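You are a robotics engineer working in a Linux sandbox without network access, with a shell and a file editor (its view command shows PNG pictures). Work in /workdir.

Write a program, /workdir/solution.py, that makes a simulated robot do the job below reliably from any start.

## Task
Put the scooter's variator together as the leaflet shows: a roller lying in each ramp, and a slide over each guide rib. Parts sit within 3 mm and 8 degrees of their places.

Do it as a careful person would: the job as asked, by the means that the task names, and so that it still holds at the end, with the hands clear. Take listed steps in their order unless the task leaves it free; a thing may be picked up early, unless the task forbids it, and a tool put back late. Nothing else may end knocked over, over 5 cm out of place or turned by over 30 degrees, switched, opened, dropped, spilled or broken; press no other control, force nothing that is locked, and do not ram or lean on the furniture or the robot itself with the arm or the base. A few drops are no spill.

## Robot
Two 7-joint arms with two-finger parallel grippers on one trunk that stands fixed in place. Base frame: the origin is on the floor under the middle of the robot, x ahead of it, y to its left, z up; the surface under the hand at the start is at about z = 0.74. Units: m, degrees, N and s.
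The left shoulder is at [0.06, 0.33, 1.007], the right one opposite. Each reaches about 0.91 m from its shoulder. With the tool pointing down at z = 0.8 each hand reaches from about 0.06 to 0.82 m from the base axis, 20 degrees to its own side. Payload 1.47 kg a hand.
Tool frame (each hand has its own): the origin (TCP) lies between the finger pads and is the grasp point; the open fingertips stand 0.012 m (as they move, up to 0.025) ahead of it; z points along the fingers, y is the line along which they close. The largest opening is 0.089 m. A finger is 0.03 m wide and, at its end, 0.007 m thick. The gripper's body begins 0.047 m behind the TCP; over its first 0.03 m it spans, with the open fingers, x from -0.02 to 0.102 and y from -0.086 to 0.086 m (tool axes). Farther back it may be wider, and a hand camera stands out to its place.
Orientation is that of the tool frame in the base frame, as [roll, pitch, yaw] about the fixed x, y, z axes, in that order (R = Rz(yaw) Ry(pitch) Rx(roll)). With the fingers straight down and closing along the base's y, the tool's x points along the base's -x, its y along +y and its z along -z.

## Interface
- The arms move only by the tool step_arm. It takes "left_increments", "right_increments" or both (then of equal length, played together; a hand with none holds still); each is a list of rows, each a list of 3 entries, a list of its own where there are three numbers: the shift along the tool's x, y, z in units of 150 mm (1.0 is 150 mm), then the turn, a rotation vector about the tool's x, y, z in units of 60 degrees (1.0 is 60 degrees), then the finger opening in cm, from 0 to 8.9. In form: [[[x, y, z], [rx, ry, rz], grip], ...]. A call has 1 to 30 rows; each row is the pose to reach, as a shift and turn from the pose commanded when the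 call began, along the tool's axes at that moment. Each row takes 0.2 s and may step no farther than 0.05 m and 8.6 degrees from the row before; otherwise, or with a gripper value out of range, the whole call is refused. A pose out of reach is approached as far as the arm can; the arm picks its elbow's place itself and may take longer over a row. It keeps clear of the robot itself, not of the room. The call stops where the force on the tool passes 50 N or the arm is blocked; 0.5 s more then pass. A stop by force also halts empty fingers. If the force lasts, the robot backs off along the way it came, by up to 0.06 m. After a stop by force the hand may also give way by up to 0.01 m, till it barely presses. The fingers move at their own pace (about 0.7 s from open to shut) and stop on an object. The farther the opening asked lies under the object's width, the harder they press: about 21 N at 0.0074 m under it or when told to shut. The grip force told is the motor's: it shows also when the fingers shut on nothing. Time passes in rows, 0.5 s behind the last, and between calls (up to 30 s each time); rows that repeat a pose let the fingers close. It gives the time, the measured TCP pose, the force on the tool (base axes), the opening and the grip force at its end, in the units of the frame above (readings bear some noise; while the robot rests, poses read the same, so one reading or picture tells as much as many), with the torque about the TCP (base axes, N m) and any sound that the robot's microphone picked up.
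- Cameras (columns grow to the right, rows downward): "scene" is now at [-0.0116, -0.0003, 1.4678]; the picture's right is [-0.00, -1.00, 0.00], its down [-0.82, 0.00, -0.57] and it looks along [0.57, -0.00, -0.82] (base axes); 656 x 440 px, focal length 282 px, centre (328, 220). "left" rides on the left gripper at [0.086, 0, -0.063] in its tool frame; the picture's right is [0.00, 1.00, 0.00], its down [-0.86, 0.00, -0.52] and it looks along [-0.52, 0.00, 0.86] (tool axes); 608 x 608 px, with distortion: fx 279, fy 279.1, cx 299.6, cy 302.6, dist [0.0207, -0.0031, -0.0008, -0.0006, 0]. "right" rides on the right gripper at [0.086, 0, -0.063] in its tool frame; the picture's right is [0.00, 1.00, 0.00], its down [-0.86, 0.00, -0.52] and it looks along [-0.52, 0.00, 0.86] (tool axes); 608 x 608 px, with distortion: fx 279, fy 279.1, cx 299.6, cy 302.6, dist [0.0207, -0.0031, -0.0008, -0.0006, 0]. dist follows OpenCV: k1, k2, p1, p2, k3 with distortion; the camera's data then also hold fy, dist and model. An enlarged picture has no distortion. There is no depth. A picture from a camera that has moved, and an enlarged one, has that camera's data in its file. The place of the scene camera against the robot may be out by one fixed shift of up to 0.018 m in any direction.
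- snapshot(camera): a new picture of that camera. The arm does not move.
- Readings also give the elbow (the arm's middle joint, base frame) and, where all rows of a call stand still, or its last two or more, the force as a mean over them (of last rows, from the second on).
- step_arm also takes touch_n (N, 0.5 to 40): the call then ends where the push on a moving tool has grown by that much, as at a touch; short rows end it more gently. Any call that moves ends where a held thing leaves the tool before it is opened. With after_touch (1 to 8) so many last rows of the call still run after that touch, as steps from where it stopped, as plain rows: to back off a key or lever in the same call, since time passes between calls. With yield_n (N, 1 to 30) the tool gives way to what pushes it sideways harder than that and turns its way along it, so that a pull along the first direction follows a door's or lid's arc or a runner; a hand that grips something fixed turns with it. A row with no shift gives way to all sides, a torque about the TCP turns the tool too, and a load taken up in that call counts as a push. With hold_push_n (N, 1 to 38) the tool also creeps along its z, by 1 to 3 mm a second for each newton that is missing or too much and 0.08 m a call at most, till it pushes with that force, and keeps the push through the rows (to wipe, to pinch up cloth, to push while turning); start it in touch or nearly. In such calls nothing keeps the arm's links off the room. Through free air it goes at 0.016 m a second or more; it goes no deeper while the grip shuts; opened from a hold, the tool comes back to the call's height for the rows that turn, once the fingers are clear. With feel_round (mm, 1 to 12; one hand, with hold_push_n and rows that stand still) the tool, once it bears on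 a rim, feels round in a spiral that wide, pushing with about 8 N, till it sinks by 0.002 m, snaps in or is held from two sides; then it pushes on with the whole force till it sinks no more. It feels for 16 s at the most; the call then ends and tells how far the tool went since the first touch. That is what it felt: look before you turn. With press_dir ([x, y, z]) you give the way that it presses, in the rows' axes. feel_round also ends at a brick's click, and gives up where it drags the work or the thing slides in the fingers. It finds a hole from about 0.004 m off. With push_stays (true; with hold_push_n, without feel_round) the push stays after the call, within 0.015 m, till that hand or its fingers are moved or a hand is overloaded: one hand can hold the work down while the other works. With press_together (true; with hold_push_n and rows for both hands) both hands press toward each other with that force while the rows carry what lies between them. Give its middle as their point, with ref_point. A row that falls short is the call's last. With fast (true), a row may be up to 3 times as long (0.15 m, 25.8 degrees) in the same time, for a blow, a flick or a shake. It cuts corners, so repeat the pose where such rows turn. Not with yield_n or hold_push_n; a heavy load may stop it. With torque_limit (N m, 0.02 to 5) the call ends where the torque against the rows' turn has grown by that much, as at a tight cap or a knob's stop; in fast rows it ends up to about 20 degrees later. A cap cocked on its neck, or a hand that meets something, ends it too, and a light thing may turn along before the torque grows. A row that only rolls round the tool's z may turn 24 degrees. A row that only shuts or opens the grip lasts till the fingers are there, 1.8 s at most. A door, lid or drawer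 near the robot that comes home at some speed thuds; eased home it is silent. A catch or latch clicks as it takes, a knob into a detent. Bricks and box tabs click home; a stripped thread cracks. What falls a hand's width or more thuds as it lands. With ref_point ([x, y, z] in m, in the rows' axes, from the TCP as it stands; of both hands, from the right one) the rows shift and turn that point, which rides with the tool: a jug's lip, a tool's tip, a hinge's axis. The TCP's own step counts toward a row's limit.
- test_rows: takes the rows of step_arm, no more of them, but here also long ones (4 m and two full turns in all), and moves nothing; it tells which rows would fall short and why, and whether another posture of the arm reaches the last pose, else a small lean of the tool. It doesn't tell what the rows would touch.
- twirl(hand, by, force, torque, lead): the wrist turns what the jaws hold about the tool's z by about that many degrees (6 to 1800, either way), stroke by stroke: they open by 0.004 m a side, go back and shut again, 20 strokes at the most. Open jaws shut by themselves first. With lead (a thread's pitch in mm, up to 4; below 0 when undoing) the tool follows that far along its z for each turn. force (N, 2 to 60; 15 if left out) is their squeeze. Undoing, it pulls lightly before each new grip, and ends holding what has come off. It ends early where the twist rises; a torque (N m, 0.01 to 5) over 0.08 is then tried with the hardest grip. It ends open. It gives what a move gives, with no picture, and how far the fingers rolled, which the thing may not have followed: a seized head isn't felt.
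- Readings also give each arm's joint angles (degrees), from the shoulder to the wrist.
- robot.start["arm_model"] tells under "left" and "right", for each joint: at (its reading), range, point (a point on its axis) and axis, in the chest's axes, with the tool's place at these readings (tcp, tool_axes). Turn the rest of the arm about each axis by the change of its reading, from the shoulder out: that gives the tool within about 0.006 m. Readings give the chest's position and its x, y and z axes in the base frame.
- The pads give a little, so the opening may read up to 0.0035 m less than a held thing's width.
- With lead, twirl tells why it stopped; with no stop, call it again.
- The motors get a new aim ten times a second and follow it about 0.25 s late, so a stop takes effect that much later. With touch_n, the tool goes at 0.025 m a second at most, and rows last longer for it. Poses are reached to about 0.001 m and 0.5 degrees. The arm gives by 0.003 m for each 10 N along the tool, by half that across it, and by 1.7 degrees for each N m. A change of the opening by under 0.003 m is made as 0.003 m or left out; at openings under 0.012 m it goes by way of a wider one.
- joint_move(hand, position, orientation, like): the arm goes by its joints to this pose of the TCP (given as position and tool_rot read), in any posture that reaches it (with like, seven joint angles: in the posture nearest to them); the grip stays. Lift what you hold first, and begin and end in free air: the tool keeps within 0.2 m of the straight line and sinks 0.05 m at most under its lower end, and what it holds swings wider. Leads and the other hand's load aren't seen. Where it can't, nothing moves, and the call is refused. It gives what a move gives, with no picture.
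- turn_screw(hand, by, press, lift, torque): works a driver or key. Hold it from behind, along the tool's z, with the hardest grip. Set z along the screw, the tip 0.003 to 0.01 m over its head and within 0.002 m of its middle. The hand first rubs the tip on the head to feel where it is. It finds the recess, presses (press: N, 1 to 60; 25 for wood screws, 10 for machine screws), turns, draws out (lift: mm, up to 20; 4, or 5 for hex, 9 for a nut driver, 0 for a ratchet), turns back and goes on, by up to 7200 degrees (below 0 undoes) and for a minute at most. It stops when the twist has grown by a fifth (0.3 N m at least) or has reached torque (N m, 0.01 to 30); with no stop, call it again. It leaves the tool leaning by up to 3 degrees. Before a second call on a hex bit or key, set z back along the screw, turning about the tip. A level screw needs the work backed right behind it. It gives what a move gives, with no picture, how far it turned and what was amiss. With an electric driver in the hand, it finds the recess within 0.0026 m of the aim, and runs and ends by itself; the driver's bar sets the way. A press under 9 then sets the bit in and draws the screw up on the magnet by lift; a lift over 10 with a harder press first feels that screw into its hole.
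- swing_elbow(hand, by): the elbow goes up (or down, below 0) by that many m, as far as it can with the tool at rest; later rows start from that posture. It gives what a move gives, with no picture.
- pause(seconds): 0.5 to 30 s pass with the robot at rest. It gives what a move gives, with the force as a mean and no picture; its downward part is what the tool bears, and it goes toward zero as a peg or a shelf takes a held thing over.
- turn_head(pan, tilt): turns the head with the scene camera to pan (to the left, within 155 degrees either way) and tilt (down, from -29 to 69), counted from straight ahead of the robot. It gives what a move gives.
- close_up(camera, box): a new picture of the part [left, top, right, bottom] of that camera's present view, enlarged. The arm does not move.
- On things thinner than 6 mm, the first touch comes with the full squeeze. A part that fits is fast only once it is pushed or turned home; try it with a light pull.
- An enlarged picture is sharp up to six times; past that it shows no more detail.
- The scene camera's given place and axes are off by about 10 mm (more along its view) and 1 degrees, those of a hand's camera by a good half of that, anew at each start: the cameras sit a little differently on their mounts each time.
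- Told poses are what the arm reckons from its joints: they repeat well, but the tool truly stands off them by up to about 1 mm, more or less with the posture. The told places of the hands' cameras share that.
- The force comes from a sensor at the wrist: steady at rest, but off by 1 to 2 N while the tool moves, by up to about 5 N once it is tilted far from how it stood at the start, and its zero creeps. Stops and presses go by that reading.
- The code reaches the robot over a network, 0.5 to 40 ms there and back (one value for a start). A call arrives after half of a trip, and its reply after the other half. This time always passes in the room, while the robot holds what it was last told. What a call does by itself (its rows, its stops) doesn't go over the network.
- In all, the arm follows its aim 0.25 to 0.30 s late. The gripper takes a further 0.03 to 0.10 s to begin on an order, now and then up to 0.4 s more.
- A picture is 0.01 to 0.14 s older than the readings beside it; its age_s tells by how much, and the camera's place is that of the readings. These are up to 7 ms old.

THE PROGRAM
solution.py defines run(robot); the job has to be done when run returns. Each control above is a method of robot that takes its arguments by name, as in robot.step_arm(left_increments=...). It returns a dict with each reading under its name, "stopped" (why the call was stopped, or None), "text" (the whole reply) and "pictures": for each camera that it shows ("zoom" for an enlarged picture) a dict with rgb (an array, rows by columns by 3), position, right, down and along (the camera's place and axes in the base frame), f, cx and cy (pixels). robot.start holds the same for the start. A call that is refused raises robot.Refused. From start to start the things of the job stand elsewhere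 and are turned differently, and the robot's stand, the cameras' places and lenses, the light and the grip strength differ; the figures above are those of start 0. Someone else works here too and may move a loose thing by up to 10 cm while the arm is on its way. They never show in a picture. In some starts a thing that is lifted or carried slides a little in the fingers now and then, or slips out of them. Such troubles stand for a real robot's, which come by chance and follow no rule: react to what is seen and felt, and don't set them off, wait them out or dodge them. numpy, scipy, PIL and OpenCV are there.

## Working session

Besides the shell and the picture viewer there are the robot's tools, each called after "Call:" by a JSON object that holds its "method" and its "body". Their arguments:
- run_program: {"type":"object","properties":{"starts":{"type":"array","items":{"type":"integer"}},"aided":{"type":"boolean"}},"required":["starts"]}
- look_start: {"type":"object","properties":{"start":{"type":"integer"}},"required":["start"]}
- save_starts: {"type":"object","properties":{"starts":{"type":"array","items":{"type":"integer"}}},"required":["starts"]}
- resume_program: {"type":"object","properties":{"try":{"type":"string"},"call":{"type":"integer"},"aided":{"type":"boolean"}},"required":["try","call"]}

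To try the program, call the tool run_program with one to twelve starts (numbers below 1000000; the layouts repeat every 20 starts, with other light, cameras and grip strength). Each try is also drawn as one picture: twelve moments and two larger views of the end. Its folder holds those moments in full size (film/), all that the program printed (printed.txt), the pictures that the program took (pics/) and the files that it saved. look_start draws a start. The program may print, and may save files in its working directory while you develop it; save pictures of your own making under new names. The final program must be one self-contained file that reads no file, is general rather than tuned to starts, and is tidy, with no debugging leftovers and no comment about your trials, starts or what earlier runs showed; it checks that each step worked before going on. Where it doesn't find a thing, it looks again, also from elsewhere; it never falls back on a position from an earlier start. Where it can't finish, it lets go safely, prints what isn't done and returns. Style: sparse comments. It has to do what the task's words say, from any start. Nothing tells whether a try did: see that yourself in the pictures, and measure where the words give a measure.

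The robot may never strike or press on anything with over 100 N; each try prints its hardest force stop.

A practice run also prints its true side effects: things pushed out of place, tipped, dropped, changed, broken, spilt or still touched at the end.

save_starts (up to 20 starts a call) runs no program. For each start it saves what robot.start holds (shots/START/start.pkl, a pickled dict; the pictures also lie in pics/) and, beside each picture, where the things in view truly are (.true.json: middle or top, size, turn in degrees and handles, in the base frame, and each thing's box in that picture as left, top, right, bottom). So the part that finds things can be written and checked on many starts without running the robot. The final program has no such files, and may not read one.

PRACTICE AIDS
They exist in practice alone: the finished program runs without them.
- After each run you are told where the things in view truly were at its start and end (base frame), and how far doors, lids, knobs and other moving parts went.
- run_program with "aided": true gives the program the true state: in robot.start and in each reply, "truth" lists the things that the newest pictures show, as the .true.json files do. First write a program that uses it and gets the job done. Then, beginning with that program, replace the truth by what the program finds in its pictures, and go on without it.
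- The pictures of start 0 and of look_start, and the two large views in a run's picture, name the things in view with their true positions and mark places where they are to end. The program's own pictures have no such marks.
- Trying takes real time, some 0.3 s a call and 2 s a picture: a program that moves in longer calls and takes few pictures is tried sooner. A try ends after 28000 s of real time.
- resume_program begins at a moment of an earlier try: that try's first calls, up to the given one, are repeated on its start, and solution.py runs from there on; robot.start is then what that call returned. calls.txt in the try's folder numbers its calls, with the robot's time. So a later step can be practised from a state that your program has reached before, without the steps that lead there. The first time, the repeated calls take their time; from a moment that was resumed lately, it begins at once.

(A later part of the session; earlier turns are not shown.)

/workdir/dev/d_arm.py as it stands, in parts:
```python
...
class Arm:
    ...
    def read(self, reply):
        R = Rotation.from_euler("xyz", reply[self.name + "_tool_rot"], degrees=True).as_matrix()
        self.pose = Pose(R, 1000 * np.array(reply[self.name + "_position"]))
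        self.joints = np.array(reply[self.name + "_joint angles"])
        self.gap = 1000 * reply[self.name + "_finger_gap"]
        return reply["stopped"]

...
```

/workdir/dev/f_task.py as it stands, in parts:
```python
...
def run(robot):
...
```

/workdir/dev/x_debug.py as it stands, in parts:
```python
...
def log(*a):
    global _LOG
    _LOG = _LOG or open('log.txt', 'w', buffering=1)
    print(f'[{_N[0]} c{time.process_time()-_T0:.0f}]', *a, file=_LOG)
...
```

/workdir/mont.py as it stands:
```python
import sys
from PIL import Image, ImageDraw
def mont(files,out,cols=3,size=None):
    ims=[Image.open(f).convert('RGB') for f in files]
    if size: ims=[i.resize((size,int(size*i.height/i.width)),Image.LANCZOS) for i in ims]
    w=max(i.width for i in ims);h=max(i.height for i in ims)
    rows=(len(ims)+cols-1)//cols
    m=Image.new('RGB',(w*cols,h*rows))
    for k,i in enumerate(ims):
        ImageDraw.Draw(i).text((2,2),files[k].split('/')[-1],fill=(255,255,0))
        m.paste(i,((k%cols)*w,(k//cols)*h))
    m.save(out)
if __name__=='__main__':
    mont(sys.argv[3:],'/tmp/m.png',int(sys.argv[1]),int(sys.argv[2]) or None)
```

Call:
{"method": "run_program", "body": {"starts": [40,41,62,44,45,48,69,50,52,53,54,75]}}

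```text
start 40: the program ran to its end; ended at 554 s after 299 calls; force stops 0; side effects: none; picture: runs/031_start40/film.png
truly, at the start (base frame, m): green roller middle [0.532, 0.06, 0.749], turned -6.0 degrees; green roller middle [0.669, 0.274, 0.749], turned -115.0 degrees; green roller middle [0.585, 0.173, 0.758], turned 47.0 degrees; green roller middle [0.619, 0.124, 0.758], turned 41.0 degrees; green roller middle [0.581, 0.018, 0.757], turned -161.0 degrees; green roller middle [0.351, 0.247, 0.749], turned 28.0 degrees; steel sleeve middle [0.336, -0.249, 0.759], turned 44.0 degrees; ramp plate middle [0.613, -0.153, 0.757], turned 24.0 degrees; white slide middle [0.42, -0.067, 0.748], turned 49.0 degrees; white slide middle [0.431, 0.034, 0.748], turned -103.0 degrees; white slide middle [0.504, -0.203, 0.757], turned -155.0 degrees; slide board middle [0.498, -0.236, 0.748], turned -84.0 degrees; orange plug middle [0.529, -0.418, 0.746], turned -90.0 degrees; orange lead middle [0.419, -0.442, 0.742]; orange plug middle [0.529, -0.466, 0.746], turned -90.0 degrees; roller board middle [0.52, 0.168, 0.746], turned -89.0 degrees
truly, at the end (base frame, m): green roller middle [0.512, -0.035, 0.779], turned -1.0 degrees; green roller middle [0.524, -0.013, 0.779], turned -57.0 degrees; green roller middle [0.55, -0.013, 0.779], turned 59.0 degrees; green roller middle [0.562, -0.035, 0.779], turned 0.0 degrees; green roller middle [0.55, -0.057, 0.779], turned -60.0 degrees; green roller middle [0.524, -0.057, 0.779], turned 60.0 degrees; steel sleeve middle [0.537, -0.035, 0.769], turned 76.0 degrees; ramp plate middle [0.537, -0.035, 0.795], turned 30.0 degrees; white slide middle [0.502, -0.015, 0.794], turned 150.0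 degrees; white slide middle [0.571, -0.015, 0.794], turned 30.0 degrees; white slide middle [0.537, -0.075, 0.794], turned -90.0 degrees; perished brown damper middle [0.417, 0.505, 0.753], turned -20.0 degrees; yellow lead middle [0.419, -0.558, 0.742]; dust cover middle [0.537, 0.705, 0.867], turned -90.0 degrees; orange lead middle [0.419, -0.442, 0.742]; sprocket carrier middle [0.537, 0.705, 0.836], turned -90.0 degrees
calls 299 cpu 98 seated 11 {'slip': 1}

start 41: the program ran to its end; ended at 486 s after 272 calls; force stops 0; side effects: none; picture: runs/031_start41/film.png
truly, at the start (base frame, m): green roller middle [0.39, -0.037, 0.749], turned 157.0 degrees; green roller middle [0.411, 0.327, 0.749], turned 2.0 degrees; green roller middle [0.614, 0.205, 0.749], turned 19.0 degrees; green roller middle [0.342, 0.121, 0.758], turned 54.0 degrees; green roller middle [0.318, -0.042, 0.749], turned 100.0 degrees; green roller middle [0.297, 0.209, 0.749], turned 153.0 degrees; steel sleeve middle [0.351, 0.006, 0.759], turned -140.0 degrees; ramp plate middle [0.539, -0.265, 0.764], turned 163.0 degrees; white slide middle [0.275, -0.228, 0.748], turned -15.0 degrees; white slide middle [0.341, 0.057, 0.748], turned -52.0 degrees; white slide middle [0.479, -0.142, 0.748], turned 166.0 degrees; roller board middle [0.437, 0.165, 0.746], turned -90.0 degrees; slide board middle [0.447, -0.272, 0.748], turned -79.0 degrees; orange plug middle [0.479, -0.418, 0.746], turned -90.0 degrees; orange lead middle [0.369, -0.442, 0.742]; orange plug middle [0.479, -0.466, 0.746], turned -90.0 degrees
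truly, at the end (base frame, m): green roller middle [0.499, -0.057, 0.779], turned 120.0 degrees; green roller middle [0.5, -0.012, 0.779], turned 59.0 degrees; green roller middle [0.513, -0.035, 0.779], turned 0.0 degrees; green roller middle [0.474, -0.013, 0.779], turned 120.0 degrees; green roller middle [0.474, -0.057, 0.779], turned 61.0 degrees; green roller middle [0.462, -0.035, 0.779], turned 0.0 degrees; steel sleeve middle [0.487, -0.035, 0.769], turned -123.0 degrees; ramp plate middle [0.486, -0.035, 0.795], turned 150.0 degrees; white slide middle [0.452, -0.015, 0.794], turned 150.0 degrees; white slide middle [0.487, -0.075, 0.794], turned -90.0 degrees; white slide middle [0.521, -0.015, 0.794], turned 30.0 degrees; dust cover middle [0.487, 0.705, 0.867], turned -90.0 degrees; perished brown damper middle [0.367, 0.505, 0.753], turned -20.0 degrees; yellow lead middle [0.369, -0.558, 0.742]; sprocket carrier middle [0.487, 0.705, 0.836], turned -90.0 degrees; orange lead middle [0.369, -0.442, 0.742]
calls 272 cpu 86 seated 11 {'a roller is no longer where it was.': 1}

start 62: the program ran to its end; ended at 587 s after 332 calls; force stops 0; side effects: none; picture: runs/031_start62/film.png
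truly, at the start (base frame, m): green roller middle [0.584, 0.294, 0.758], turned -60.0 degrees; green roller middle [0.602, 0.31, 0.759], turned -153.0 degrees; green roller middle [0.637, 0.398, 0.749], turned 173.0 degrees; green roller middle [0.475, 0.103, 0.749], turned 66.0 degrees; green roller middle [0.483, 0.398, 0.749], turned 60.0 degrees; green roller middle [0.628, 0.216, 0.758], turned -59.0 degrees; steel sleeve middle [0.386, -0.089, 0.759], turned -9.0 degrees; ramp plate middle [0.641, -0.024, 0.757], turned -153.0 degrees; white slide middle [0.468, 0.157, 0.748], turned 165.0 degrees; white slide middle [0.516, -0.175, 0.757], turned 130.0 degrees; white slide middle [0.713, -0.175, 0.748], turned -113.0 degrees; roller board middle [0.537, 0.278, 0.746], turned -93.0 degrees; yellow scrap tray middle [0.627, 0.555, 0.757], turned -90.0 degrees; perished brown damper middle [0.467, 0.605, 0.753], turned -20.0 degrees; slide board middle [0.559, -0.171, 0.748], turned -80.0 degrees; leaflet middle [0.823, 0.095, 0.873], turned -89.0 degrees
truly, at the end (base frame, m): green roller middle [0.574, 0.087, 0.779], turned 29.0 degrees; green roller middle [0.612, 0.065, 0.779], turned -180.0 degrees; green roller middle [0.574, 0.042, 0.779], turned 59.0 degrees; green roller middle [0.561, 0.065, 0.779], turned 0.0 degrees; green roller middle [0.6, 0.087, 0.779], turned 59.0 degrees; green roller middle [0.6, 0.043, 0.779], turned -61.0 degrees; ramp plate middle [0.587, 0.065, 0.795], turned -90.0 degrees; white slide middle [0.552, 0.085, 0.794], turned 150.0 degrees; white slide middle [0.587, 0.025, 0.794], turned -90.0 degrees; white slide middle [0.621, 0.085, 0.794], turned 30.0 degrees; perished brown damper middle [0.467, 0.605, 0.753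], turned -20.0 degrees; yellow lead middle [0.469, -0.458, 0.742]; orange lead middle [0.469, -0.342, 0.742]; white plug middle [0.579, -0.55, 0.746], turned -90.0 degrees; dust cover middle [0.587, 0.805, 0.867], turned -90.0 degrees; yellow plug middle [0.579, -0.482, 0.746], turned -90.0 degrees
calls 332 cpu 86 seated 11 {}

start 44: the program ran to its end; ended at 525 s after 292 calls; force stops 0; side effects: none; picture: runs/031_start44/film.png
truly, at the start (base frame, m): green roller middle [0.73, 0.162, 0.749], turned -38.0 degrees; green roller middle [0.512, -0.008, 0.749], turned -177.0 degrees; green roller middle [0.75, 0.272, 0.749], turned 45.0 degrees; green roller middle [0.524, 0.108, 0.749], turned -119.0 degrees; green roller middle [0.674, 0.009, 0.757], turned 64.0 degrees; green roller middle [0.756, 0.345, 0.749], turned 7.0 degrees; steel sleeve middle [0.545, -0.272, 0.759], turned 83.0 degrees; ramp plate middle [0.724, -0.153, 0.756], turned -179.0 degrees; white slide middle [0.672, 0.119, 0.756], turned 40.0 degrees; white slide middle [0.42, -0.164, 0.748], turned -108.0 degrees; white slide middle [0.617, -0.248, 0.748], turned 141.0 degrees; roller board middle [0.587, 0.265, 0.746], turned -90.0 degrees; slide board middle [0.587, -0.135, 0.748], turned -90.0 degrees; orange lead middle [0.519, -0.342, 0.742]
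truly, at the end (base frame, m): green roller middle [0.649, 0.043, 0.779], turned -60.0 degrees; green roller middle [0.612, 0.066, 0.779], turned 180.0 degrees; green roller middle [0.624, 0.087, 0.779], turned 120.0 degrees; green roller middle [0.65, 0.087, 0.779], turned -120.0 degrees; green roller middle [0.662, 0.065, 0.779], turned 0.0 degrees; steel sleeve middle [0.637, 0.065, 0.769], turned 122.0 degrees; ramp plate middle [0.637, 0.065, 0.795], turned 150.0 degrees; white slide middle [0.672, 0.085, 0.794], turned 30.0 degrees; white slide middle [0.637, 0.025, 0.794], turned -90.0 degrees; white slide middle [0.602, 0.085, 0.794], turned 150.0 degrees; perished brown damper middle [0.517, 0.605, 0.753], turned -20.0 degrees; yellow lead middle [0.519, -0.458, 0.742]
calls 292 cpu 86 seated 11 {}

start 45: the program ran to its end; ended at 469 s after 254 calls; force stops 0; side effects: none; picture: runs/031_start45/film.png
truly, at the start (base frame, m): green roller middle [0.394, 0.132, 0.758], turned -97.0 degrees; green roller middle [0.575, 0.077, 0.749], turned -131.0 degrees; green roller middle [0.35, 0.075, 0.749], turned 105.0 degrees; green roller middle [0.508, 0.297, 0.749], turned -12.0 degrees; green roller middle [0.375, -0.009, 0.749], turned 91.0 degrees; green roller middle [0.596, -0.097, 0.749], turned 146.0 degrees; steel sleeve middle [0.3, -0.344, 0.759], turned 15.0 degrees; ramp plate middle [0.522, -0.262, 0.763], turned -23.0 degrees; white slide middle [0.414, -0.366, 0.748], turned -51.0 degrees; white slide middle [0.523, 0.026, 0.756], turned -100.0 degrees; white slide middle [0.514, -0.095, 0.756], turned -75.0 degrees; roller board middle [0.474, 0.192, 0.746], turned -97.0 degrees; leaflet middle [0.721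, -0.006, 0.873], turned -90.0 degrees; slide board middle [0.445, -0.222, 0.748], turned -93.0 degrees; orange plug middle [0.479, -0.418, 0.746], turned -90.0 degrees; orange lead middle [0.369, -0.442, 0.742]
truly, at the end (base frame, m): green roller middle [0.474, -0.013, 0.779], turned -60.0 degrees; green roller middle [0.513, -0.035, 0.779], turned -180.0 degrees; green roller middle [0.461, -0.035, 0.779], turned 0.0 degrees; green roller middle [0.5, -0.012, 0.779], turned 59.0 degrees; green roller middle [0.474, -0.057, 0.779], turned 58.0 degrees; green roller middle [0.5, -0.057, 0.779], turned 120.0 degrees; ramp plate middle [0.487, -0.035, 0.795], turned 30.0 degrees; white slide middle [0.487, -0.074, 0.794], turned -90.0 degrees; white slide middle [0.522, -0.015, 0.794], turned 30.0 degrees; white slide middle [0.452, -0.015, 0.794], turned 150.0 degrees; dust cover middle [0.487, 0.705, 0.867], turned -90.0 degrees; perished brown damper middle [0.367, 0.505, 0.753], turned -20.0 degrees; yellow lead middle [0.369, -0.558, 0.742]; sprocket carrier middle [0.487, 0.705, 0.836], turned -90.0 degrees; orange lead middle [0.369, -0.442, 0.742]; yellow plug middle [0.479, -0.582, 0.746], turned -90.0 degrees
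calls 254 cpu 86 seated 11 {}

start 48: the program ran to its end; ended at 483 s after 265 calls; force stops 0; side effects: none; picture: runs/031_start48/film.png
truly, at the start (base frame, m): green roller middle [0.412, 0.1, 0.749], turned -16.0 degrees; green roller middle [0.637, 0.266, 0.749], turned 47.0 degrees; green roller middle [0.431, 0.002, 0.749], turned 17.0 degrees; green roller middle [0.755, -0.068, 0.749], turned -14.0 degrees; green roller middle [0.592, 0.246, 0.749], turned -16.0 degrees; green roller middle [0.742, 0.021, 0.749], turned 58.0 degrees; steel sleeve middle [0.748, -0.249, 0.759], turned 47.0 degrees; ramp plate middle [0.525, -0.424, 0.749], turned -178.0 degrees; white slide middle [0.605, -0.14, 0.756], turned 53.0 degrees; white slide middle [0.445, -0.067, 0.748], turned 28.0 degrees; white slide middle [0.566, -0.205, 0.757], turned 137.0 degrees; roller board middle [0.587, 0.115, 0.746], turned -90.0 degrees; slide board middle [0.587, -0.285, 0.748], turned -90.0 degrees
truly, at the end (base frame, m): green roller middle [0.625, -0.063, 0.779], turned -60.0 degrees; green roller middle [0.624, -0.107, 0.779], turned 57.0 degrees; green roller middle [0.612, -0.085, 0.779], turned 1.0 degrees; green roller middle [0.662, -0.085, 0.779], turned 0.0 degrees; green roller middle [0.65, -0.063, 0.779], turned -120.0 degrees; green roller middle [0.65, -0.107, 0.779], turned 120.0 degrees; ramp plate middle [0.637, -0.085, 0.795], turned -90.0 degrees; white slide middle [0.672, -0.065, 0.794], turned 30.0 degrees; white slide middle [0.602, -0.065, 0.794], turned 150.0 degrees; white slide middle [0.637, -0.125, 0.794], turned -90.0 degrees; yellow lead middle [0.519, -0.608, 0.742]; perished brown damper middle [0.517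, 0.455, 0.753], turned -20.0 degrees; orange lead middle [0.519, -0.492, 0.742]; dust cover middle [0.637, 0.655, 0.867], turned -90.0 degrees; sprocket carrier middle [0.637, 0.655, 0.836], turned -90.0 degrees; black damper middle [0.637, 0.617, 0.815], turned -90.0 degrees
calls 265 cpu 91 seated 11 {}

start 69: the program ran to its end; ended at 525 s after 290 calls; force stops 0; side effects: none; picture: runs/031_start69/film.png
truly, at the start (base frame, m): green roller middle [0.496, 0.272, 0.758], turned 61.0 degrees; green roller middle [0.656, 0.316, 0.749], turned -113.0 degrees; green roller middle [0.438, 0.407, 0.758], turned 142.0 degrees; green roller middle [0.722, 0.424, 0.749], turned -164.0 degrees; green roller middle [0.484, 0.309, 0.758], turned -132.0 degrees; green roller middle [0.532, 0.231, 0.749], turned 152.0 degrees; steel sleeve middle [0.347, 0.108, 0.759], turned 144.0 degrees; ramp plate middle [0.59, -0.049, 0.76], turned 170.0 degrees; white slide middle [0.317, 0.159, 0.748], turned -158.0 degrees; white slide middle [0.435, 0.178, 0.748], turned 22.0 degrees; white slide middle [0.633, 0.151, 0.746], turned 0.0 degrees; roller board middle [0.465, 0.339, 0.746], turned -87.0 degrees; perished brown damper middle [0.417, 0.655, 0.753], turned -20.0 degrees; yellow scrap tray middle [0.577, 0.605, 0.757], turned -90.0 degrees; slide board middle [0.529, -0.127, 0.748], turned -71.0 degrees; black damper middle [0.537, 0.817, 0.815], turned -90.0 degrees
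truly, at the end (base frame, m): green roller middle [0.55, 0.138, 0.779], turned 59.0 degrees; green roller middle [0.525, 0.093, 0.779], turned -120.0 degrees; green roller middle [0.524, 0.138, 0.779], turned 120.0 degrees; green roller middle [0.55, 0.093, 0.779], turned 120.0 degrees; green roller middle [0.512, 0.115, 0.779], turned -180.0 degrees; green roller middle [0.562, 0.115, 0.779], turned 180.0 degrees; steel sleeve middle [0.537, 0.115, 0.769], turned 161.0 degrees; ramp plate middle [0.537, 0.115, 0.795], turned 150.0 degrees; white slide middle [0.502, 0.135, 0.794], turned 149.0 degrees; white slide middle [0.571, 0.135, 0.794], turned 30.0 degrees; white slide middle [0.537, 0.075, 0.794], turned -90.0 degrees; perished brown damper middle [0.417, 0.655, 0.753], turned -20.0 degrees; yellow lead middle [0.419, -0.408, 0.742]; white plug middle [0.529, -0.5, 0.746], turned -90.0 degrees; yellow plug middle [0.529, -0.432, 0.746], turned -90.0 degrees; roller board middle [0.465, 0.339, 0.746], turned -87.0 degrees
calls 290 cpu 76 seated 11 {}

start 50: the program ran to its end; ended at 549 s after 280 calls; force stops 0; side effects: none; picture: runs/031_start50/film.png
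truly, at the start (base frame, m): green roller middle [0.439, 0.235, 0.758], turned 158.0 degrees; green roller middle [0.492, 0.086, 0.749], turned 100.0 degrees; green roller middle [0.37, -0.025, 0.749], turned -52.0 degrees; green roller middle [0.551, 0.079, 0.749], turned 163.0 degrees; green roller middle [0.431, 0.091, 0.749], turned 156.0 degrees; green roller middle [0.436, -0.077, 0.757], turned 99.0 degrees; steel sleeve middle [0.332, -0.106, 0.759], turned -150.0 degrees; ramp plate middle [0.443, -0.158, 0.756], turned -80.0 degrees; white slide middle [0.343, -0.363, 0.748], turned 178.0 degrees; white slide middle [0.527, -0.177, 0.757], turned -50.0 degrees; white slide middle [0.444, -0.342, 0.748], turned 173.0 degrees; slide board middle [0.425, -0.232, 0.748], turned -91.0 degrees; roller board middle [0.404, 0.197, 0.746], turned -91.0 degrees; orange plug middle [0.479, -0.418, 0.746], turned -90.0 degrees; orange lead middle [0.369, -0.442, 0.742]; orange plug middle [0.479, -0.466, 0.746], turned -90.0 degrees
truly, at the end (base frame, m): green roller middle [0.474, -0.013, 0.779], turned 121.0 degrees; green roller middle [0.474, -0.057, 0.779], turned 62.0 degrees; green roller middle [0.461, -0.035, 0.779], turned 0.0 degrees; green roller middle [0.513, -0.035, 0.779], turned -180.0 degrees; green roller middle [0.5, -0.013, 0.779], turned -122.0 degrees; green roller middle [0.5, -0.057, 0.779], turned -59.0 degrees; steel sleeve middle [0.487, -0.035, 0.769], turned -157.0 degrees; ramp plate middle [0.487, -0.035, 0.795], turned -90.0 degrees; white slide middle [0.487, -0.075, 0.794], turned -91.0 degrees; white slide middle [0.522, -0.015, 0.794], turned 30.0 degrees; white slide middle [0.453, -0.015, 0.794], turned 150.0 degrees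; dust cover middle [0.487, 0.705, 0.867], turned -90.0 degrees; perished brown damper middle [0.367, 0.505, 0.753], turned -20.0 degrees; yellow lead middle [0.369, -0.558, 0.742]; sprocket carrier middle [0.487, 0.705, 0.836], turned -90.0 degrees; orange lead middle [0.369, -0.442, 0.742]
calls 280 cpu 112 seated 11 {}

start 52: the program ran to its end; ended at 531 s after 291 calls; force stops 0; side effects: none; picture: runs/031_start52/film.png
truly, at the start (base frame, m): green roller middle [0.353, 0.004, 0.749], turned -162.0 degrees; green roller middle [0.636, 0.249, 0.749], turned 92.0 degrees; green roller middle [0.386, 0.119, 0.747], turned -24.0 degrees; green roller middle [0.294, 0.177, 0.749], turned -99.0 degrees; green roller middle [0.269, 0.114, 0.749], turned 21.0 degrees; green roller middle [0.355, -0.04, 0.749], turned 25.0 degrees; steel sleeve middle [0.512, -0.064, 0.767], turned 34.0 degrees; ramp plate middle [0.418, -0.329, 0.749], turned -132.0 degrees; white slide middle [0.373, 0.209, 0.757], turned -141.0 degrees; white slide middle [0.334, 0.085, 0.748], turned 102.0 degrees; white slide middle [0.301, -0.034, 0.748], turned 104.0 degrees; roller board middle [0.453, 0.211, 0.746], turned -89.0 degrees; leaflet middle [0.712, -0.083, 0.873], turned -88.0 degrees; slide board middle [0.449, -0.198, 0.748], turned -85.0 degrees; yellow scrap tray middle [0.527, 0.505, 0.757], turned -90.0 degrees; orange plug middle [0.479, -0.368, 0.748], turned -90.0 degrees
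truly, at the end (base frame, m): green roller middle [0.513, 0.015, 0.779], turned 0.0 degrees; green roller middle [0.5, 0.038, 0.779], turned 61.0 degrees; ramp plate middle [0.487, 0.015, 0.795], turned -90.0 degrees; white slide middle [0.453, 0.035, 0.794], turned 150.0 degrees; white slide middle [0.521, 0.035, 0.794], turned 30.0 degrees; white slide middle [0.487, -0.025, 0.794], turned -90.0 degrees; perished brown damper middle [0.367, 0.555, 0.753], turned -20.0 degrees; yellow lead middle [0.369, -0.508, 0.742]; dust cover middle [0.487, 0.755, 0.867], turned -90.0 degrees; sprocket carrier middle [0.487, 0.755, 0.836], turned -90.0 degrees; yellow plug middle [0.479, -0.532, 0.746], turned -90.0 degrees; orange lead middle [0.369, -0.392, 0.742]; white plug middle [0.479, -0.6, 0.746], turned -90.0 degrees; yellow plug middle [0.479, -0.484, 0.746], turned -90.0 degrees; yellow scrap tray middle [0.527, 0.505, 0.757], turned -90.0 degrees; orange plug middle [0.479, -0.416, 0.746], turned -90.0 degrees
calls 291 cpu 90 seated 11 {'slip': 1}

start 53: the program ran to its end; ended at 490 s after 273 calls; force stops 0; side effects: none; picture: runs/031_start53/film.png
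truly, at the start (base frame, m): green roller middle [0.265, -0.083, 0.749], turned -178.0 degrees; green roller middle [0.269, -0.007, 0.749], turned -57.0 degrees; green roller middle [0.452, 0.297, 0.749], turned -153.0 degrees; green roller middle [0.534, 0.079, 0.749], turned -136.0 degrees; green roller middle [0.271, 0.026, 0.749], turned -171.0 degrees; green roller middle [0.607, 0.194, 0.749], turned 80.0 degrees; steel sleeve middle [0.228, -0.231, 0.759], turned 124.0 degrees; ramp plate middle [0.505, -0.24, 0.759], turned 170.0 degrees; white slide middle [0.322, -0.069, 0.748], turned 107.0 degrees; white slide middle [0.397, -0.092, 0.756], turned -74.0 degrees; white slide middle [0.32, -0.109, 0.748], turned -96.0 degrees; slide board middle [0.389, -0.234, 0.748], turned -85.0 degrees; leaflet middle [0.673, -0.099, 0.873], turned -89.0 degrees; orange plug middle [0.429, -0.418, 0.746], turned -90.0 degrees; roller board middle [0.387, 0.165, 0.746], turned -90.0 degrees; orange lead middle [0.319, -0.442, 0.742]
truly, at the end (base frame, m): green roller middle [0.425, -0.057, 0.779], turned -121.0 degrees; green roller middle [0.424, -0.012, 0.779], turned -59.0 degrees; green roller middle [0.45, -0.013, 0.779], turned -118.0 degrees; green roller middle [0.462, -0.035, 0.779], turned -180.0 degrees; green roller middle [0.411, -0.035, 0.779], turned -180.0 degrees; green roller middle [0.45, -0.057, 0.779], turned 120.0 degrees; steel sleeve middle [0.437, -0.035, 0.769], turned 160.0 degrees; ramp plate middle [0.437, -0.035, 0.795], turned 150.0 degrees; white slide middle [0.402, -0.015, 0.794], turned 150.0 degrees; white slide middle [0.437, -0.075, 0.794], turned -90.0 degrees; white slide middle [0.472, -0.015, 0.794], turned 30.0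 degrees; dust cover middle [0.437, 0.705, 0.867], turned -90.0 degrees; sprocket carrier middle [0.437, 0.705, 0.836], turned -90.0 degrees; perished brown damper middle [0.317, 0.505, 0.753], turned -20.0 degrees; yellow lead middle [0.319, -0.558, 0.742]; orange lead middle [0.319, -0.442, 0.742]
calls 273 cpu 77 seated 11 {}

start 54: the program ran to its end; ended at 522 s after 284 calls; force stops 0; side effects: none; picture: runs/031_start54/film.png
truly, at the start (base frame, m): green roller middle [0.604, 0.15, 0.757], turned 17.0 degrees; green roller middle [0.337, 0.332, 0.749], turned -163.0 degrees; green roller middle [0.368, 0.421, 0.749], turned 100.0 degrees; green roller middle [0.386, 0.057, 0.749], turned 18.0 degrees; green roller middle [0.609, 0.091, 0.757], turned -128.0 degrees; green roller middle [0.584, 0.376, 0.758], turned -151.0 degrees; steel sleeve middle [0.316, -0.09, 0.752], turned 92.0 degrees; ramp plate middle [0.592, -0.004, 0.758], turned -59.0 degrees; white slide middle [0.404, 0.099, 0.748], turned -179.0 degrees; white slide middle [0.492, -0.195, 0.748], turned -69.0 degrees; white slide middle [0.646, -0.093, 0.748], turned -130.0 degrees; slide board middle [0.471, -0.082, 0.748], turned -88.0 degrees; roller board middle [0.516, 0.316, 0.746], turned -92.0 degrees; orange lead middle [0.419, -0.292, 0.742]; orange plug middle [0.529, -0.268, 0.746], turned -90.0 degrees; orange plug middle [0.529, -0.316, 0.746], turned -90.0 degrees
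truly, at the end (base frame, m): green roller middle [0.55, 0.093, 0.779], turned 120.0 degrees; green roller middle [0.511, 0.115, 0.779], turned 180.0 degrees; green roller middle [0.524, 0.137, 0.779], turned 120.0 degrees; green roller middle [0.524, 0.093, 0.779], turned 60.0 degrees; green roller middle [0.563, 0.115, 0.779], turned -1.0 degrees; green roller middle [0.55, 0.138, 0.779], turned -119.0 degrees; steel sleeve middle [0.537, 0.115, 0.769], turned 163.0 degrees; ramp plate middle [0.537, 0.115, 0.795], turned -90.0 degrees; white slide middle [0.503, 0.135, 0.794], turned 150.0 degrees; white slide middle [0.537, 0.075, 0.794], turned -90.0 degrees; white slide middle [0.572, 0.135, 0.794], turned 30.0 degrees; perished brown damper middle [0.417, 0.655, 0.753], turned -20.0 degrees; yellow lead middle [0.419, -0.408, 0.742]; white plug middle [0.529, -0.5, 0.746], turned -90.0 degrees; yellow plug middle [0.529, -0.432, 0.746], turned -90.0 degrees; yellow scrap tray middle [0.577, 0.605, 0.757], turned -90.0 degrees
calls 284 cpu 95 seated 11 {}

start 75: the program ran to its end; ended at 583 s after 311 calls; force stops 0; side effects: none; picture: runs/031_start75/film.png
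truly, at the start (base frame, m): green roller middle [0.557, 0.16, 0.749], turned 86.0 degrees; green roller middle [0.419, 0.097, 0.758], turned -108.0 degrees; green roller middle [0.486, -0.143, 0.749], turned -122.0 degrees; green roller middle [0.411, 0.078, 0.747], turned -168.0 degrees; green roller middle [0.291, 0.161, 0.749], turned 86.0 degrees; green roller middle [0.298, 0.018, 0.749], turned 49.0 degrees; steel sleeve middle [0.358, -0.102, 0.759], turned 20.0 degrees; ramp plate middle [0.424, -0.336, 0.753], turned -65.0 degrees; white slide middle [0.576, -0.003, 0.746], turned -76.0 degrees; white slide middle [0.356, -0.051, 0.748], turned -112.0 degrees; white slide middle [0.272, -0.168, 0.748], turned 176.0 degrees; roller board middle [0.437, 0.165, 0.746], turned -90.0 degrees; slide board middle [0.437, -0.235, 0.748], turned -90.0 degrees; orange plug middle [0.479, -0.418, 0.746], turned -90.0 degrees; orange lead middle [0.369, -0.442, 0.742]; leaflet middle [0.709, -0.007, 0.873], turned -85.0 degrees
truly, at the end (base frame, m): green roller middle [0.512, -0.035, 0.779], turned 0.0 degrees; green roller middle [0.475, -0.057, 0.779], turned -120.0 degrees; green roller middle [0.5, -0.057, 0.779], turned 121.0 degrees; green roller middle [0.5, -0.012, 0.779], turned 59.0 degrees; green roller middle [0.475, -0.013, 0.779], turned 120.0 degrees; green roller middle [0.461, -0.035, 0.779], turned 0.0 degrees; steel sleeve middle [0.487, -0.035, 0.769], turned 14.0 degrees; ramp plate middle [0.487, -0.035, 0.795], turned 30.0 degrees; white slide middle [0.522, -0.015, 0.794], turned 30.0 degrees; white slide middle [0.453, -0.015, 0.794], turned 150.0 degrees; white slide middle [0.487, -0.075, 0.794], turned -90.0 degrees; dust cover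 middle [0.487, 0.705, 0.867], turned -90.0 degrees; perished brown damper middle [0.367, 0.505, 0.753], turned -20.0 degrees; yellow lead middle [0.369, -0.558, 0.742]; sprocket carrier middle [0.487, 0.705, 0.836], turned -90.0 degrees; orange lead middle [0.369, -0.442, 0.742]
calls 311 cpu 92 seated 11 {}
```

```bash
cd /workdir; python3 odd.py 031 | grep -v "plan take" | cut -c1-140; cat > pre.py <<'E'
import sys,glob,re,subprocess,os
# the last look into the housing before the plate is taken, and the final look
fs=[]
for a in sys.argv[1:]:
    for d in sorted(glob.glob(f'runs/{a}')):
        t=open(d+'/log.txt').read()
        k=re.findall(r'\[(\d+) c\d+\] +refit_h',t.split('plan take a ramp plate')[0])[-1]
        fs.append(glob.glob(f'{d}/f{int(k):03d}_refi.jpg')[0])
subprocess.run(['python3','mont.py','3','520']+fs)
E
python3 pre.py 031_start62 031_start52 031_start44
```

```text
== 031_start40
[69 c45] STOP stopped in row 7 (left hand): the held thing left the tool; the commanded pose is now the measured one
[69 c45] TROUBLE the left arm was stopped: stopped in row 7 (left hand): the held thing left the tool; the commanded pose is now the measure
[139 c69] examine Roller [620.4 123.1 757.9] up[-0.0, 1.0, 0.0] yaw41 s0.91 c1.0 d [-7. -1.9 9.8]
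[237 c85] confirm s0.59 c1.0 d [ 0.5 -0.2 0.6] [-0.6 -0.6 -0.2]
[239 c86] refit_h s0.57 d [ 0.8 0.2 -0.6] [-0. 0. 0.]
[297 c96] confirm s0.60 c1.0 d [-0.3 -0. 0.2] [ 0.6 -1. -0.2]
== 031_start41
[58 c41] close_i s0.02 c0.0 d [-0. -0.1 -0. ] [-0. 0. -0.2]
[58 c41] TROUBLE a roller is no longer where it was
[182 c68] confirm s0.53 c1.0 d [ 0. -0. -0.] [0.4 0. 2.1]
[271 c85] confirm s0.60 c1.0 d [-0.2 0.2 0. ] [ 0.3 -0.5 0.8]
== 031_start44
[210 c68] confirm s0.57 c1.0 d [-0.1 -0.2 0.3] [0. 0.4 1.1]
[212 c68] refit_h s0.59 d [ 1.1 -0. 0.4] [ 0. -0.1 0. ]
[213 c69] confirm s0.57 c1.0 d [-0. -0.3 0.2] [0. 0.3 0.1]
[213 c70] note Plate r0.45 a-89.3 z52.07 zaxis-14.9/0.1 yaw-4.9 LOOSE
[215 c71] refit_h s0.59 d [ 1. -0.2 0.3] [ 0. -0.1 -0. ]
[216 c71] confirm s0.61 c1.0 d [-0.1 -0.2 0.1] [-0. 0.5 -0.8]
[216 c73] note Plate r0.35 a-92.3 z52.80 zaxis-8.3/0.1 yaw-4.7 LOOSE
== 031_start45
[161 c62] inspect s0.78 c1.0 d [ 3.4 -0.9 -2.6] [-0. 0. -0.]
[190 c67] feel left0.0 err[0.1 0.5 0.9] F[-3.9, -1.6, 1.8] put a ramp
[227 c79] feel left2.6 err[1.2 0.6 2.2] F[2.0, -0.1, 2.9] put a slide
== 031_start48
[41 c41] examine Sleeve [622.5 -14.9 780.1] up[0.0, 1.0, 0.08] yaw-1 s0.48 c1.0 d [2. 3.2 1.6]
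[42 c43] note Sleeve r45.35 a-173.8 z41.30 zaxis30.3/90.0 yaw120.3 LOOSE
[45 c45] examine Sleeve [ 611.2 -112.6 783.9] up[-0.0, 1.0, 0.05] yaw152 s0.41 c1.0 d [10.7 -1.1 4. ]
[46 c50] note Sleeve r55.65 a-166.0 z43.85 zaxis23.1/90.0 yaw113.1 LOOSE
[49 c52] examine Sleeve [ 609.6 -113.2 785.6] up[-0.0, 1.0, 0.09] yaw154 s0.40 c1.0 d [12.6 10.1 2.7]
[190 c79] close_i s0.57 c1.0 d [ 0.3 0.4 -0.1] [-0.1 0. -1.3]
== 031_start50
[81 c65] feel left3.5 err[ 0.2 -0.3 3.5] F[0.0, 0.0, 0.9] take a roller
[87 c66] examine Roller [392.2 -70.6 747.7] up[0.01, 0.88, 0.47] yaw-62 s0.41 c0.6 d [-13.1 6.8 -9.4]
[155 c89] feel left1.5 err[ 0.9 -0.3 1.2] F[-0.3, 0.0, 0.2] put a roller
[160 c89] examine Roller [584.9 266.3 749.3] up[0.0, 1.0, -0.04] yaw149 s0.83 c1.0 d [-4.4 -4. -1.4]
== 031_start52
[151 c60] examine Roller [601.9 338.2 747.2] up[0.0, 1.0, -0.0] yaw91 s0.93 c1.0 d [-4.7 -0.9 -1.9]
[169 c62] confirm s0.55 c1.0 d [-0.1 -0.1 0.1] [-0.2 -0.4 1.3]
[196 c68] close_i s0.50 c1.0 d [-0.1 -0.1 0.2] [-0.1 -0. 0.6]
[220 c70] STOP stopped in row 9 (right hand): the held thing left the tool; the commanded pose is now the measured one
[220 c70] SOUND thud
[220 c70] TROUBLE the right arm was stopped: stopped in row 9 (right hand): the held thing left the tool; the commanded pose is now the meas
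== 031_start53
[173 c57] confirm s0.58 c1.0 d [-0.1 -0. -0. ] [ 0.7 -0. -2.7]
== 031_start54
[41 c38] examine Sleeve [317. -90.7 748.3] up[-0.01, 1.0, 0.09] yaw92 s0.57 c1.0 d [ 1.6 -2.3 -2.5]
[44 c45] examine Sleeve [316.5 -87.7 752.3] up[-0.0, 1.0, 0.07] yaw93 s0.56 c1.0 d [-1.3 5.6 -2.8]
[47 c52] examine Sleeve [316.4 -87.8 751.8] up[-0.0, 1.0, 0.07] yaw93 s0.58 c1.0 d [-0.3 0. -0.3]
[57 c58] close_i s0.54 c1.0 d [-1. -2.6 -0. ] [-0. 0. 0.1]
[193 c80] close_i s0.59 c1.0 d [-0.2 -0.1 -0.2] [ 0. -0. 1.9]
[200 c81] inspect s0.62 c1.0 d [ 0.6 -0.6 -0.4] [-1.6 0.9 -0.3]
[200 c81] inspect s0.83 c1.0 d [ 0.6 -0.6 -0.5] [-1.6 0.9 -4.7]
[251 c87] confirm s0.54 c1.0 d [ 0.2 -0. 0. ] [ 0. 0.7 -1. ]
== 031_start62
[210 c63] confirm s0.62 c1.0 d [0.2 0.1 0.2] [0.4 0.4 0.1]
[212 c64] refit_h s0.61 d [ 1.2 -0.9 0.1] [-0. -0. -0.1]
[213 c64] confirm s0.64 c1.0 d [ 0.1 -0. 0.2] [ 0.2 0.2 -0.9]
[213 c66] note Plate r0.31 a-79.8 z52.69 zaxis-75.8/0.0 yaw114.7 LOOSE
[215 c66] refit_h s0.61 d [ 1.2 -1. 0.2] [-0. -0. -0.]
[216 c66] confirm s0.65 c1.0 d [ 0.1 -0.1 0.1] [0.1 0.2 0. ]
[216 c68] note Plate r0.39 a-86.8 z52.13 zaxis-81.9/0.0 yaw114.7 LOOSE
[281 c77] inspect s0.46 c0.2 d [ 0.3 -0.2 -0.3] [-0.6 -1.4 0. ]
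[294 c79] close_i s0.82 c1.0 d [ 2.9 -2.1 0.1] [ 0. 0. -0.7]
[310 c81] examine Slide [399.2 76.4 747.3] up[-0.0, 0.01, 1.0] yaw150 s0.96 c1.0 d [-2. -5.8 -1.3]
[330 c85] confirm s0.56 c1.0 d [-0.2 -0.2 0.2] [ 1. -1.4 -0.4]
== 031_start69
[77 c44] confirm s0.60 c1.0 d [0.1 0.2 0. ] [-0.6 1.1 -2. ]
[173 c56] confirm s0.52 c1.0 d [0.1 0.1 0. ] [-0.2 -0. 3.4]
[173 c57] confirm s0.63 c1.0 d [-0. -0.1 -0. ] [ 0.3 0.5 -0.5]
[173 c57] confirm s0.53 c1.0 d [-0.1 -0. -0. ] [ 0.3 -0. -3.3]
[173 c57] confirm s0.64 c1.0 d [ 0.4 0.1 -0. ] [0.7 1.2 0.6]
[222 c65] inspect s0.65 c0.9 d [ 0.4 0.2 -0.9] [-0.1 0.1 0. ]
== 031_start75
[111 c58] examine Roller [302.5 264.8 748. ] up[-0.0, 1.0, 0.0] yaw166 s0.88 c1.0 d [ 1.3 -6.1 -1.9]
[169 c68] close_i s0.59 c1.0 d [-0.2 -0.1 0.1] [-0. -0. -1.8]
```

View /tmp/m.png

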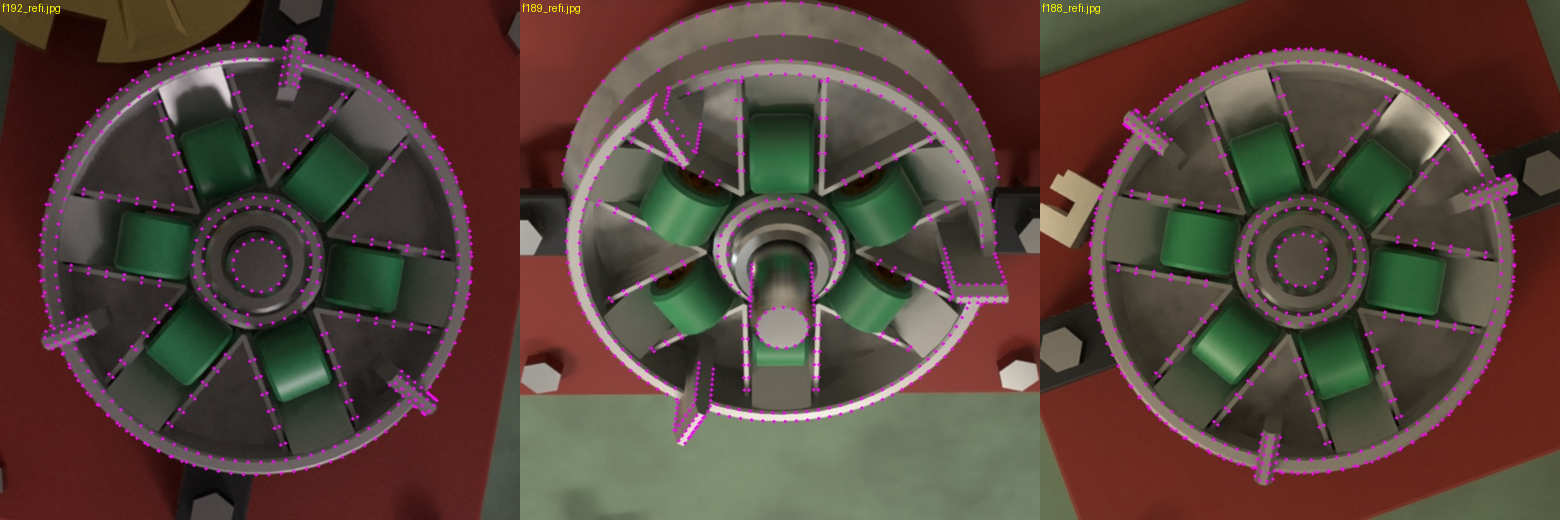

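```bash
cd /workdir; sed -n '/survey/,/plan take a sleeve/p' runs/031_start54/log.txt | grep -v "Roller\|Slide\|Board\|Leaf\|Base" | cut -c1-150 | head -20; sed -n '/survey/,/plan take a sleeve/p' runs/031_start48/log.txt | grep -v "^   Roller\|^   Slide\|Board\|Leaf\|Base" | cut -c1-130 | head -30; python3 mont.py 4 390 runs/031_start54/f0[45]?_{exam,clos}.jpg runs/031_start48/f04[15]_exam.jpg
```

```text
[39 c37] survey 
   Plate [590.9  -3.8 753.7] up[-0.0, 0.0, 1.0] yaw61 s0.86
   Sleeve [315.4 -88.5 750.8] up[0.0, 1.0, 0.0] yaw99 s0.65
   Sleeve [ 641.9 -100.   756.1] up[0.0, 0.94, 0.33] yaw-124 s0.53
[39 c37]   plan look there cost5.7 0.0s right [322.1 -94.1 869.4] yaw-40 tilt15 roll0
[41 c38]     examine Sleeve [317.  -90.7 748.3] up[-0.01, 1.0, 0.09] yaw92 s0.57 c1.0 d [ 1.6 -2.3 -2.5] 
[42 c44]   plan look there cost4.7 0.0s right [324.4 -98.9 873.7] yaw-40 tilt15 roll0
[44 c45]     examine Sleeve [316.5 -87.7 752.3] up[-0.0, 1.0, 0.07] yaw93 s0.56 c1.0 d [-1.3  5.6 -2.8] 
[45 c51]   plan look there cost4.7 0.0s right [323.3 -93.4 870.8] yaw-40 tilt15 roll0
[47 c52]     examine Sleeve [316.4 -87.8 751.8] up[-0.0, 1.0, 0.07] yaw93 s0.58 c1.0 d [-0.3  0.  -0.3] 
[48 c56]   plan look there cost5.2 0.0s right [337.6 -80.2 869. ] yaw-160 tilt0 roll0
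[50 c57]     examine Sleeve [316.  -90.2 751.1] up[0.0, 1.0, -0.01] yaw92 s0.73 c1.0 d [-0.6 -2.4 -1. ] 
[50 c58]   plan take a sleeve cost10.7 0.6s left [343.3 -89.2 766.8] yaw2 tilt60 roll0 w24 open36.0 clr4.0
[38 c39] survey 
   Plate [ 527.4 -424.8  742.3] up[0.0, -0.0, 1.0] yaw62 s0.90
   Sleeve [ 599.1 -127.7  772.6] up[0.0, 0.92, 0.4] yaw162 s0.89
   Sleeve [620.6 -18.1 778.5] up[0.0, 1.0, 0.0] yaw0 s0.81
[38 c39]   plan look there cost8.0 0.0s right [599.6 -10.5 895.4] yaw-20 tilt0 roll0
[40 c39]     refit_h s0.82  d [-0.4  0.4 -0.6] [0.  0.  0.1]
[41 c41]     examine Sleeve [622.5 -14.9 780.1] up[0.0, 1.0, 0.08] yaw-1 s0.48 c1.0 d [2.  3.2 1.6] 
[42 c43] note Sleeve r45.35 a-173.8 z41.30 zaxis30.3/90.0 yaw120.3 LOOSE
[42 c43] scan Plate [ 527. -425.  742.] 0.90; Slide [445. -67. 748.] 0.87; Slide [ 567. -205.  756.] 0.87; Slide [ 567. -205.  756
[42 c43]   plan look there cost6.5 0.0s right [ 579.5 -103.9  896.9] yaw-20 tilt0 roll0
[44 c44]     refit_h s0.83  d [-0.6  0.6 -0.3] [0.  0.1 0.1]
[45 c45]     examine Sleeve [ 611.2 -112.6  783.9] up[-0.0, 1.0, 0.05] yaw152 s0.41 c1.0 d [10.7 -1.1  4. ] 
[46 c50] note Sleeve r55.65 a-166.0 z43.85 zaxis23.1/90.0 yaw113.1 LOOSE
[46 c50] scan Plate [ 527. -425.  742.] 0.90; Slide [445. -67. 748.] 0.87; Roller [592. 246. 748.] 0.84; Roller [638. 265. 748.] 0
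[46 c50]   plan look there cost6.3 0.0s right [ 576.  -115.7  899.7] yaw-20 tilt0 roll0
[48 c50]     refit_h s0.84  d [-0.7  0.5 -0.5] [0.  0.1 0.1]
[49 c52]     examine Sleeve [ 609.6 -113.2  785.6] up[-0.0, 1.0, 0.09] yaw154 s0.40 c1.0 d [12.6 10.1  2.7] 
[50 c56] scan Plate [ 527. -425.  742.] 0.90; Slide [445. -67. 748.] 0.87; Roller [592. 246. 748.] 0.84; Roller [638. 265. 748.] 0
[50 c56]   plan look there cost7.5 0.0s right [ 730.8 -234.3  875.1] yaw-40 tilt0 roll0
[52 c56]     examine Sleeve [ 747.9 -249.   758.3] up[-0.0, -0.0, 1.0] yaw-90 s0.92 c1.0 d [ 0.1 -0.4  0. ] 
[52 c58]   plan take a sleeve cost1.7 1.4s right [ 747.9 -249.   792.2] yaw-37 tilt0 roll0 w24 open36.0 clr6.0
```

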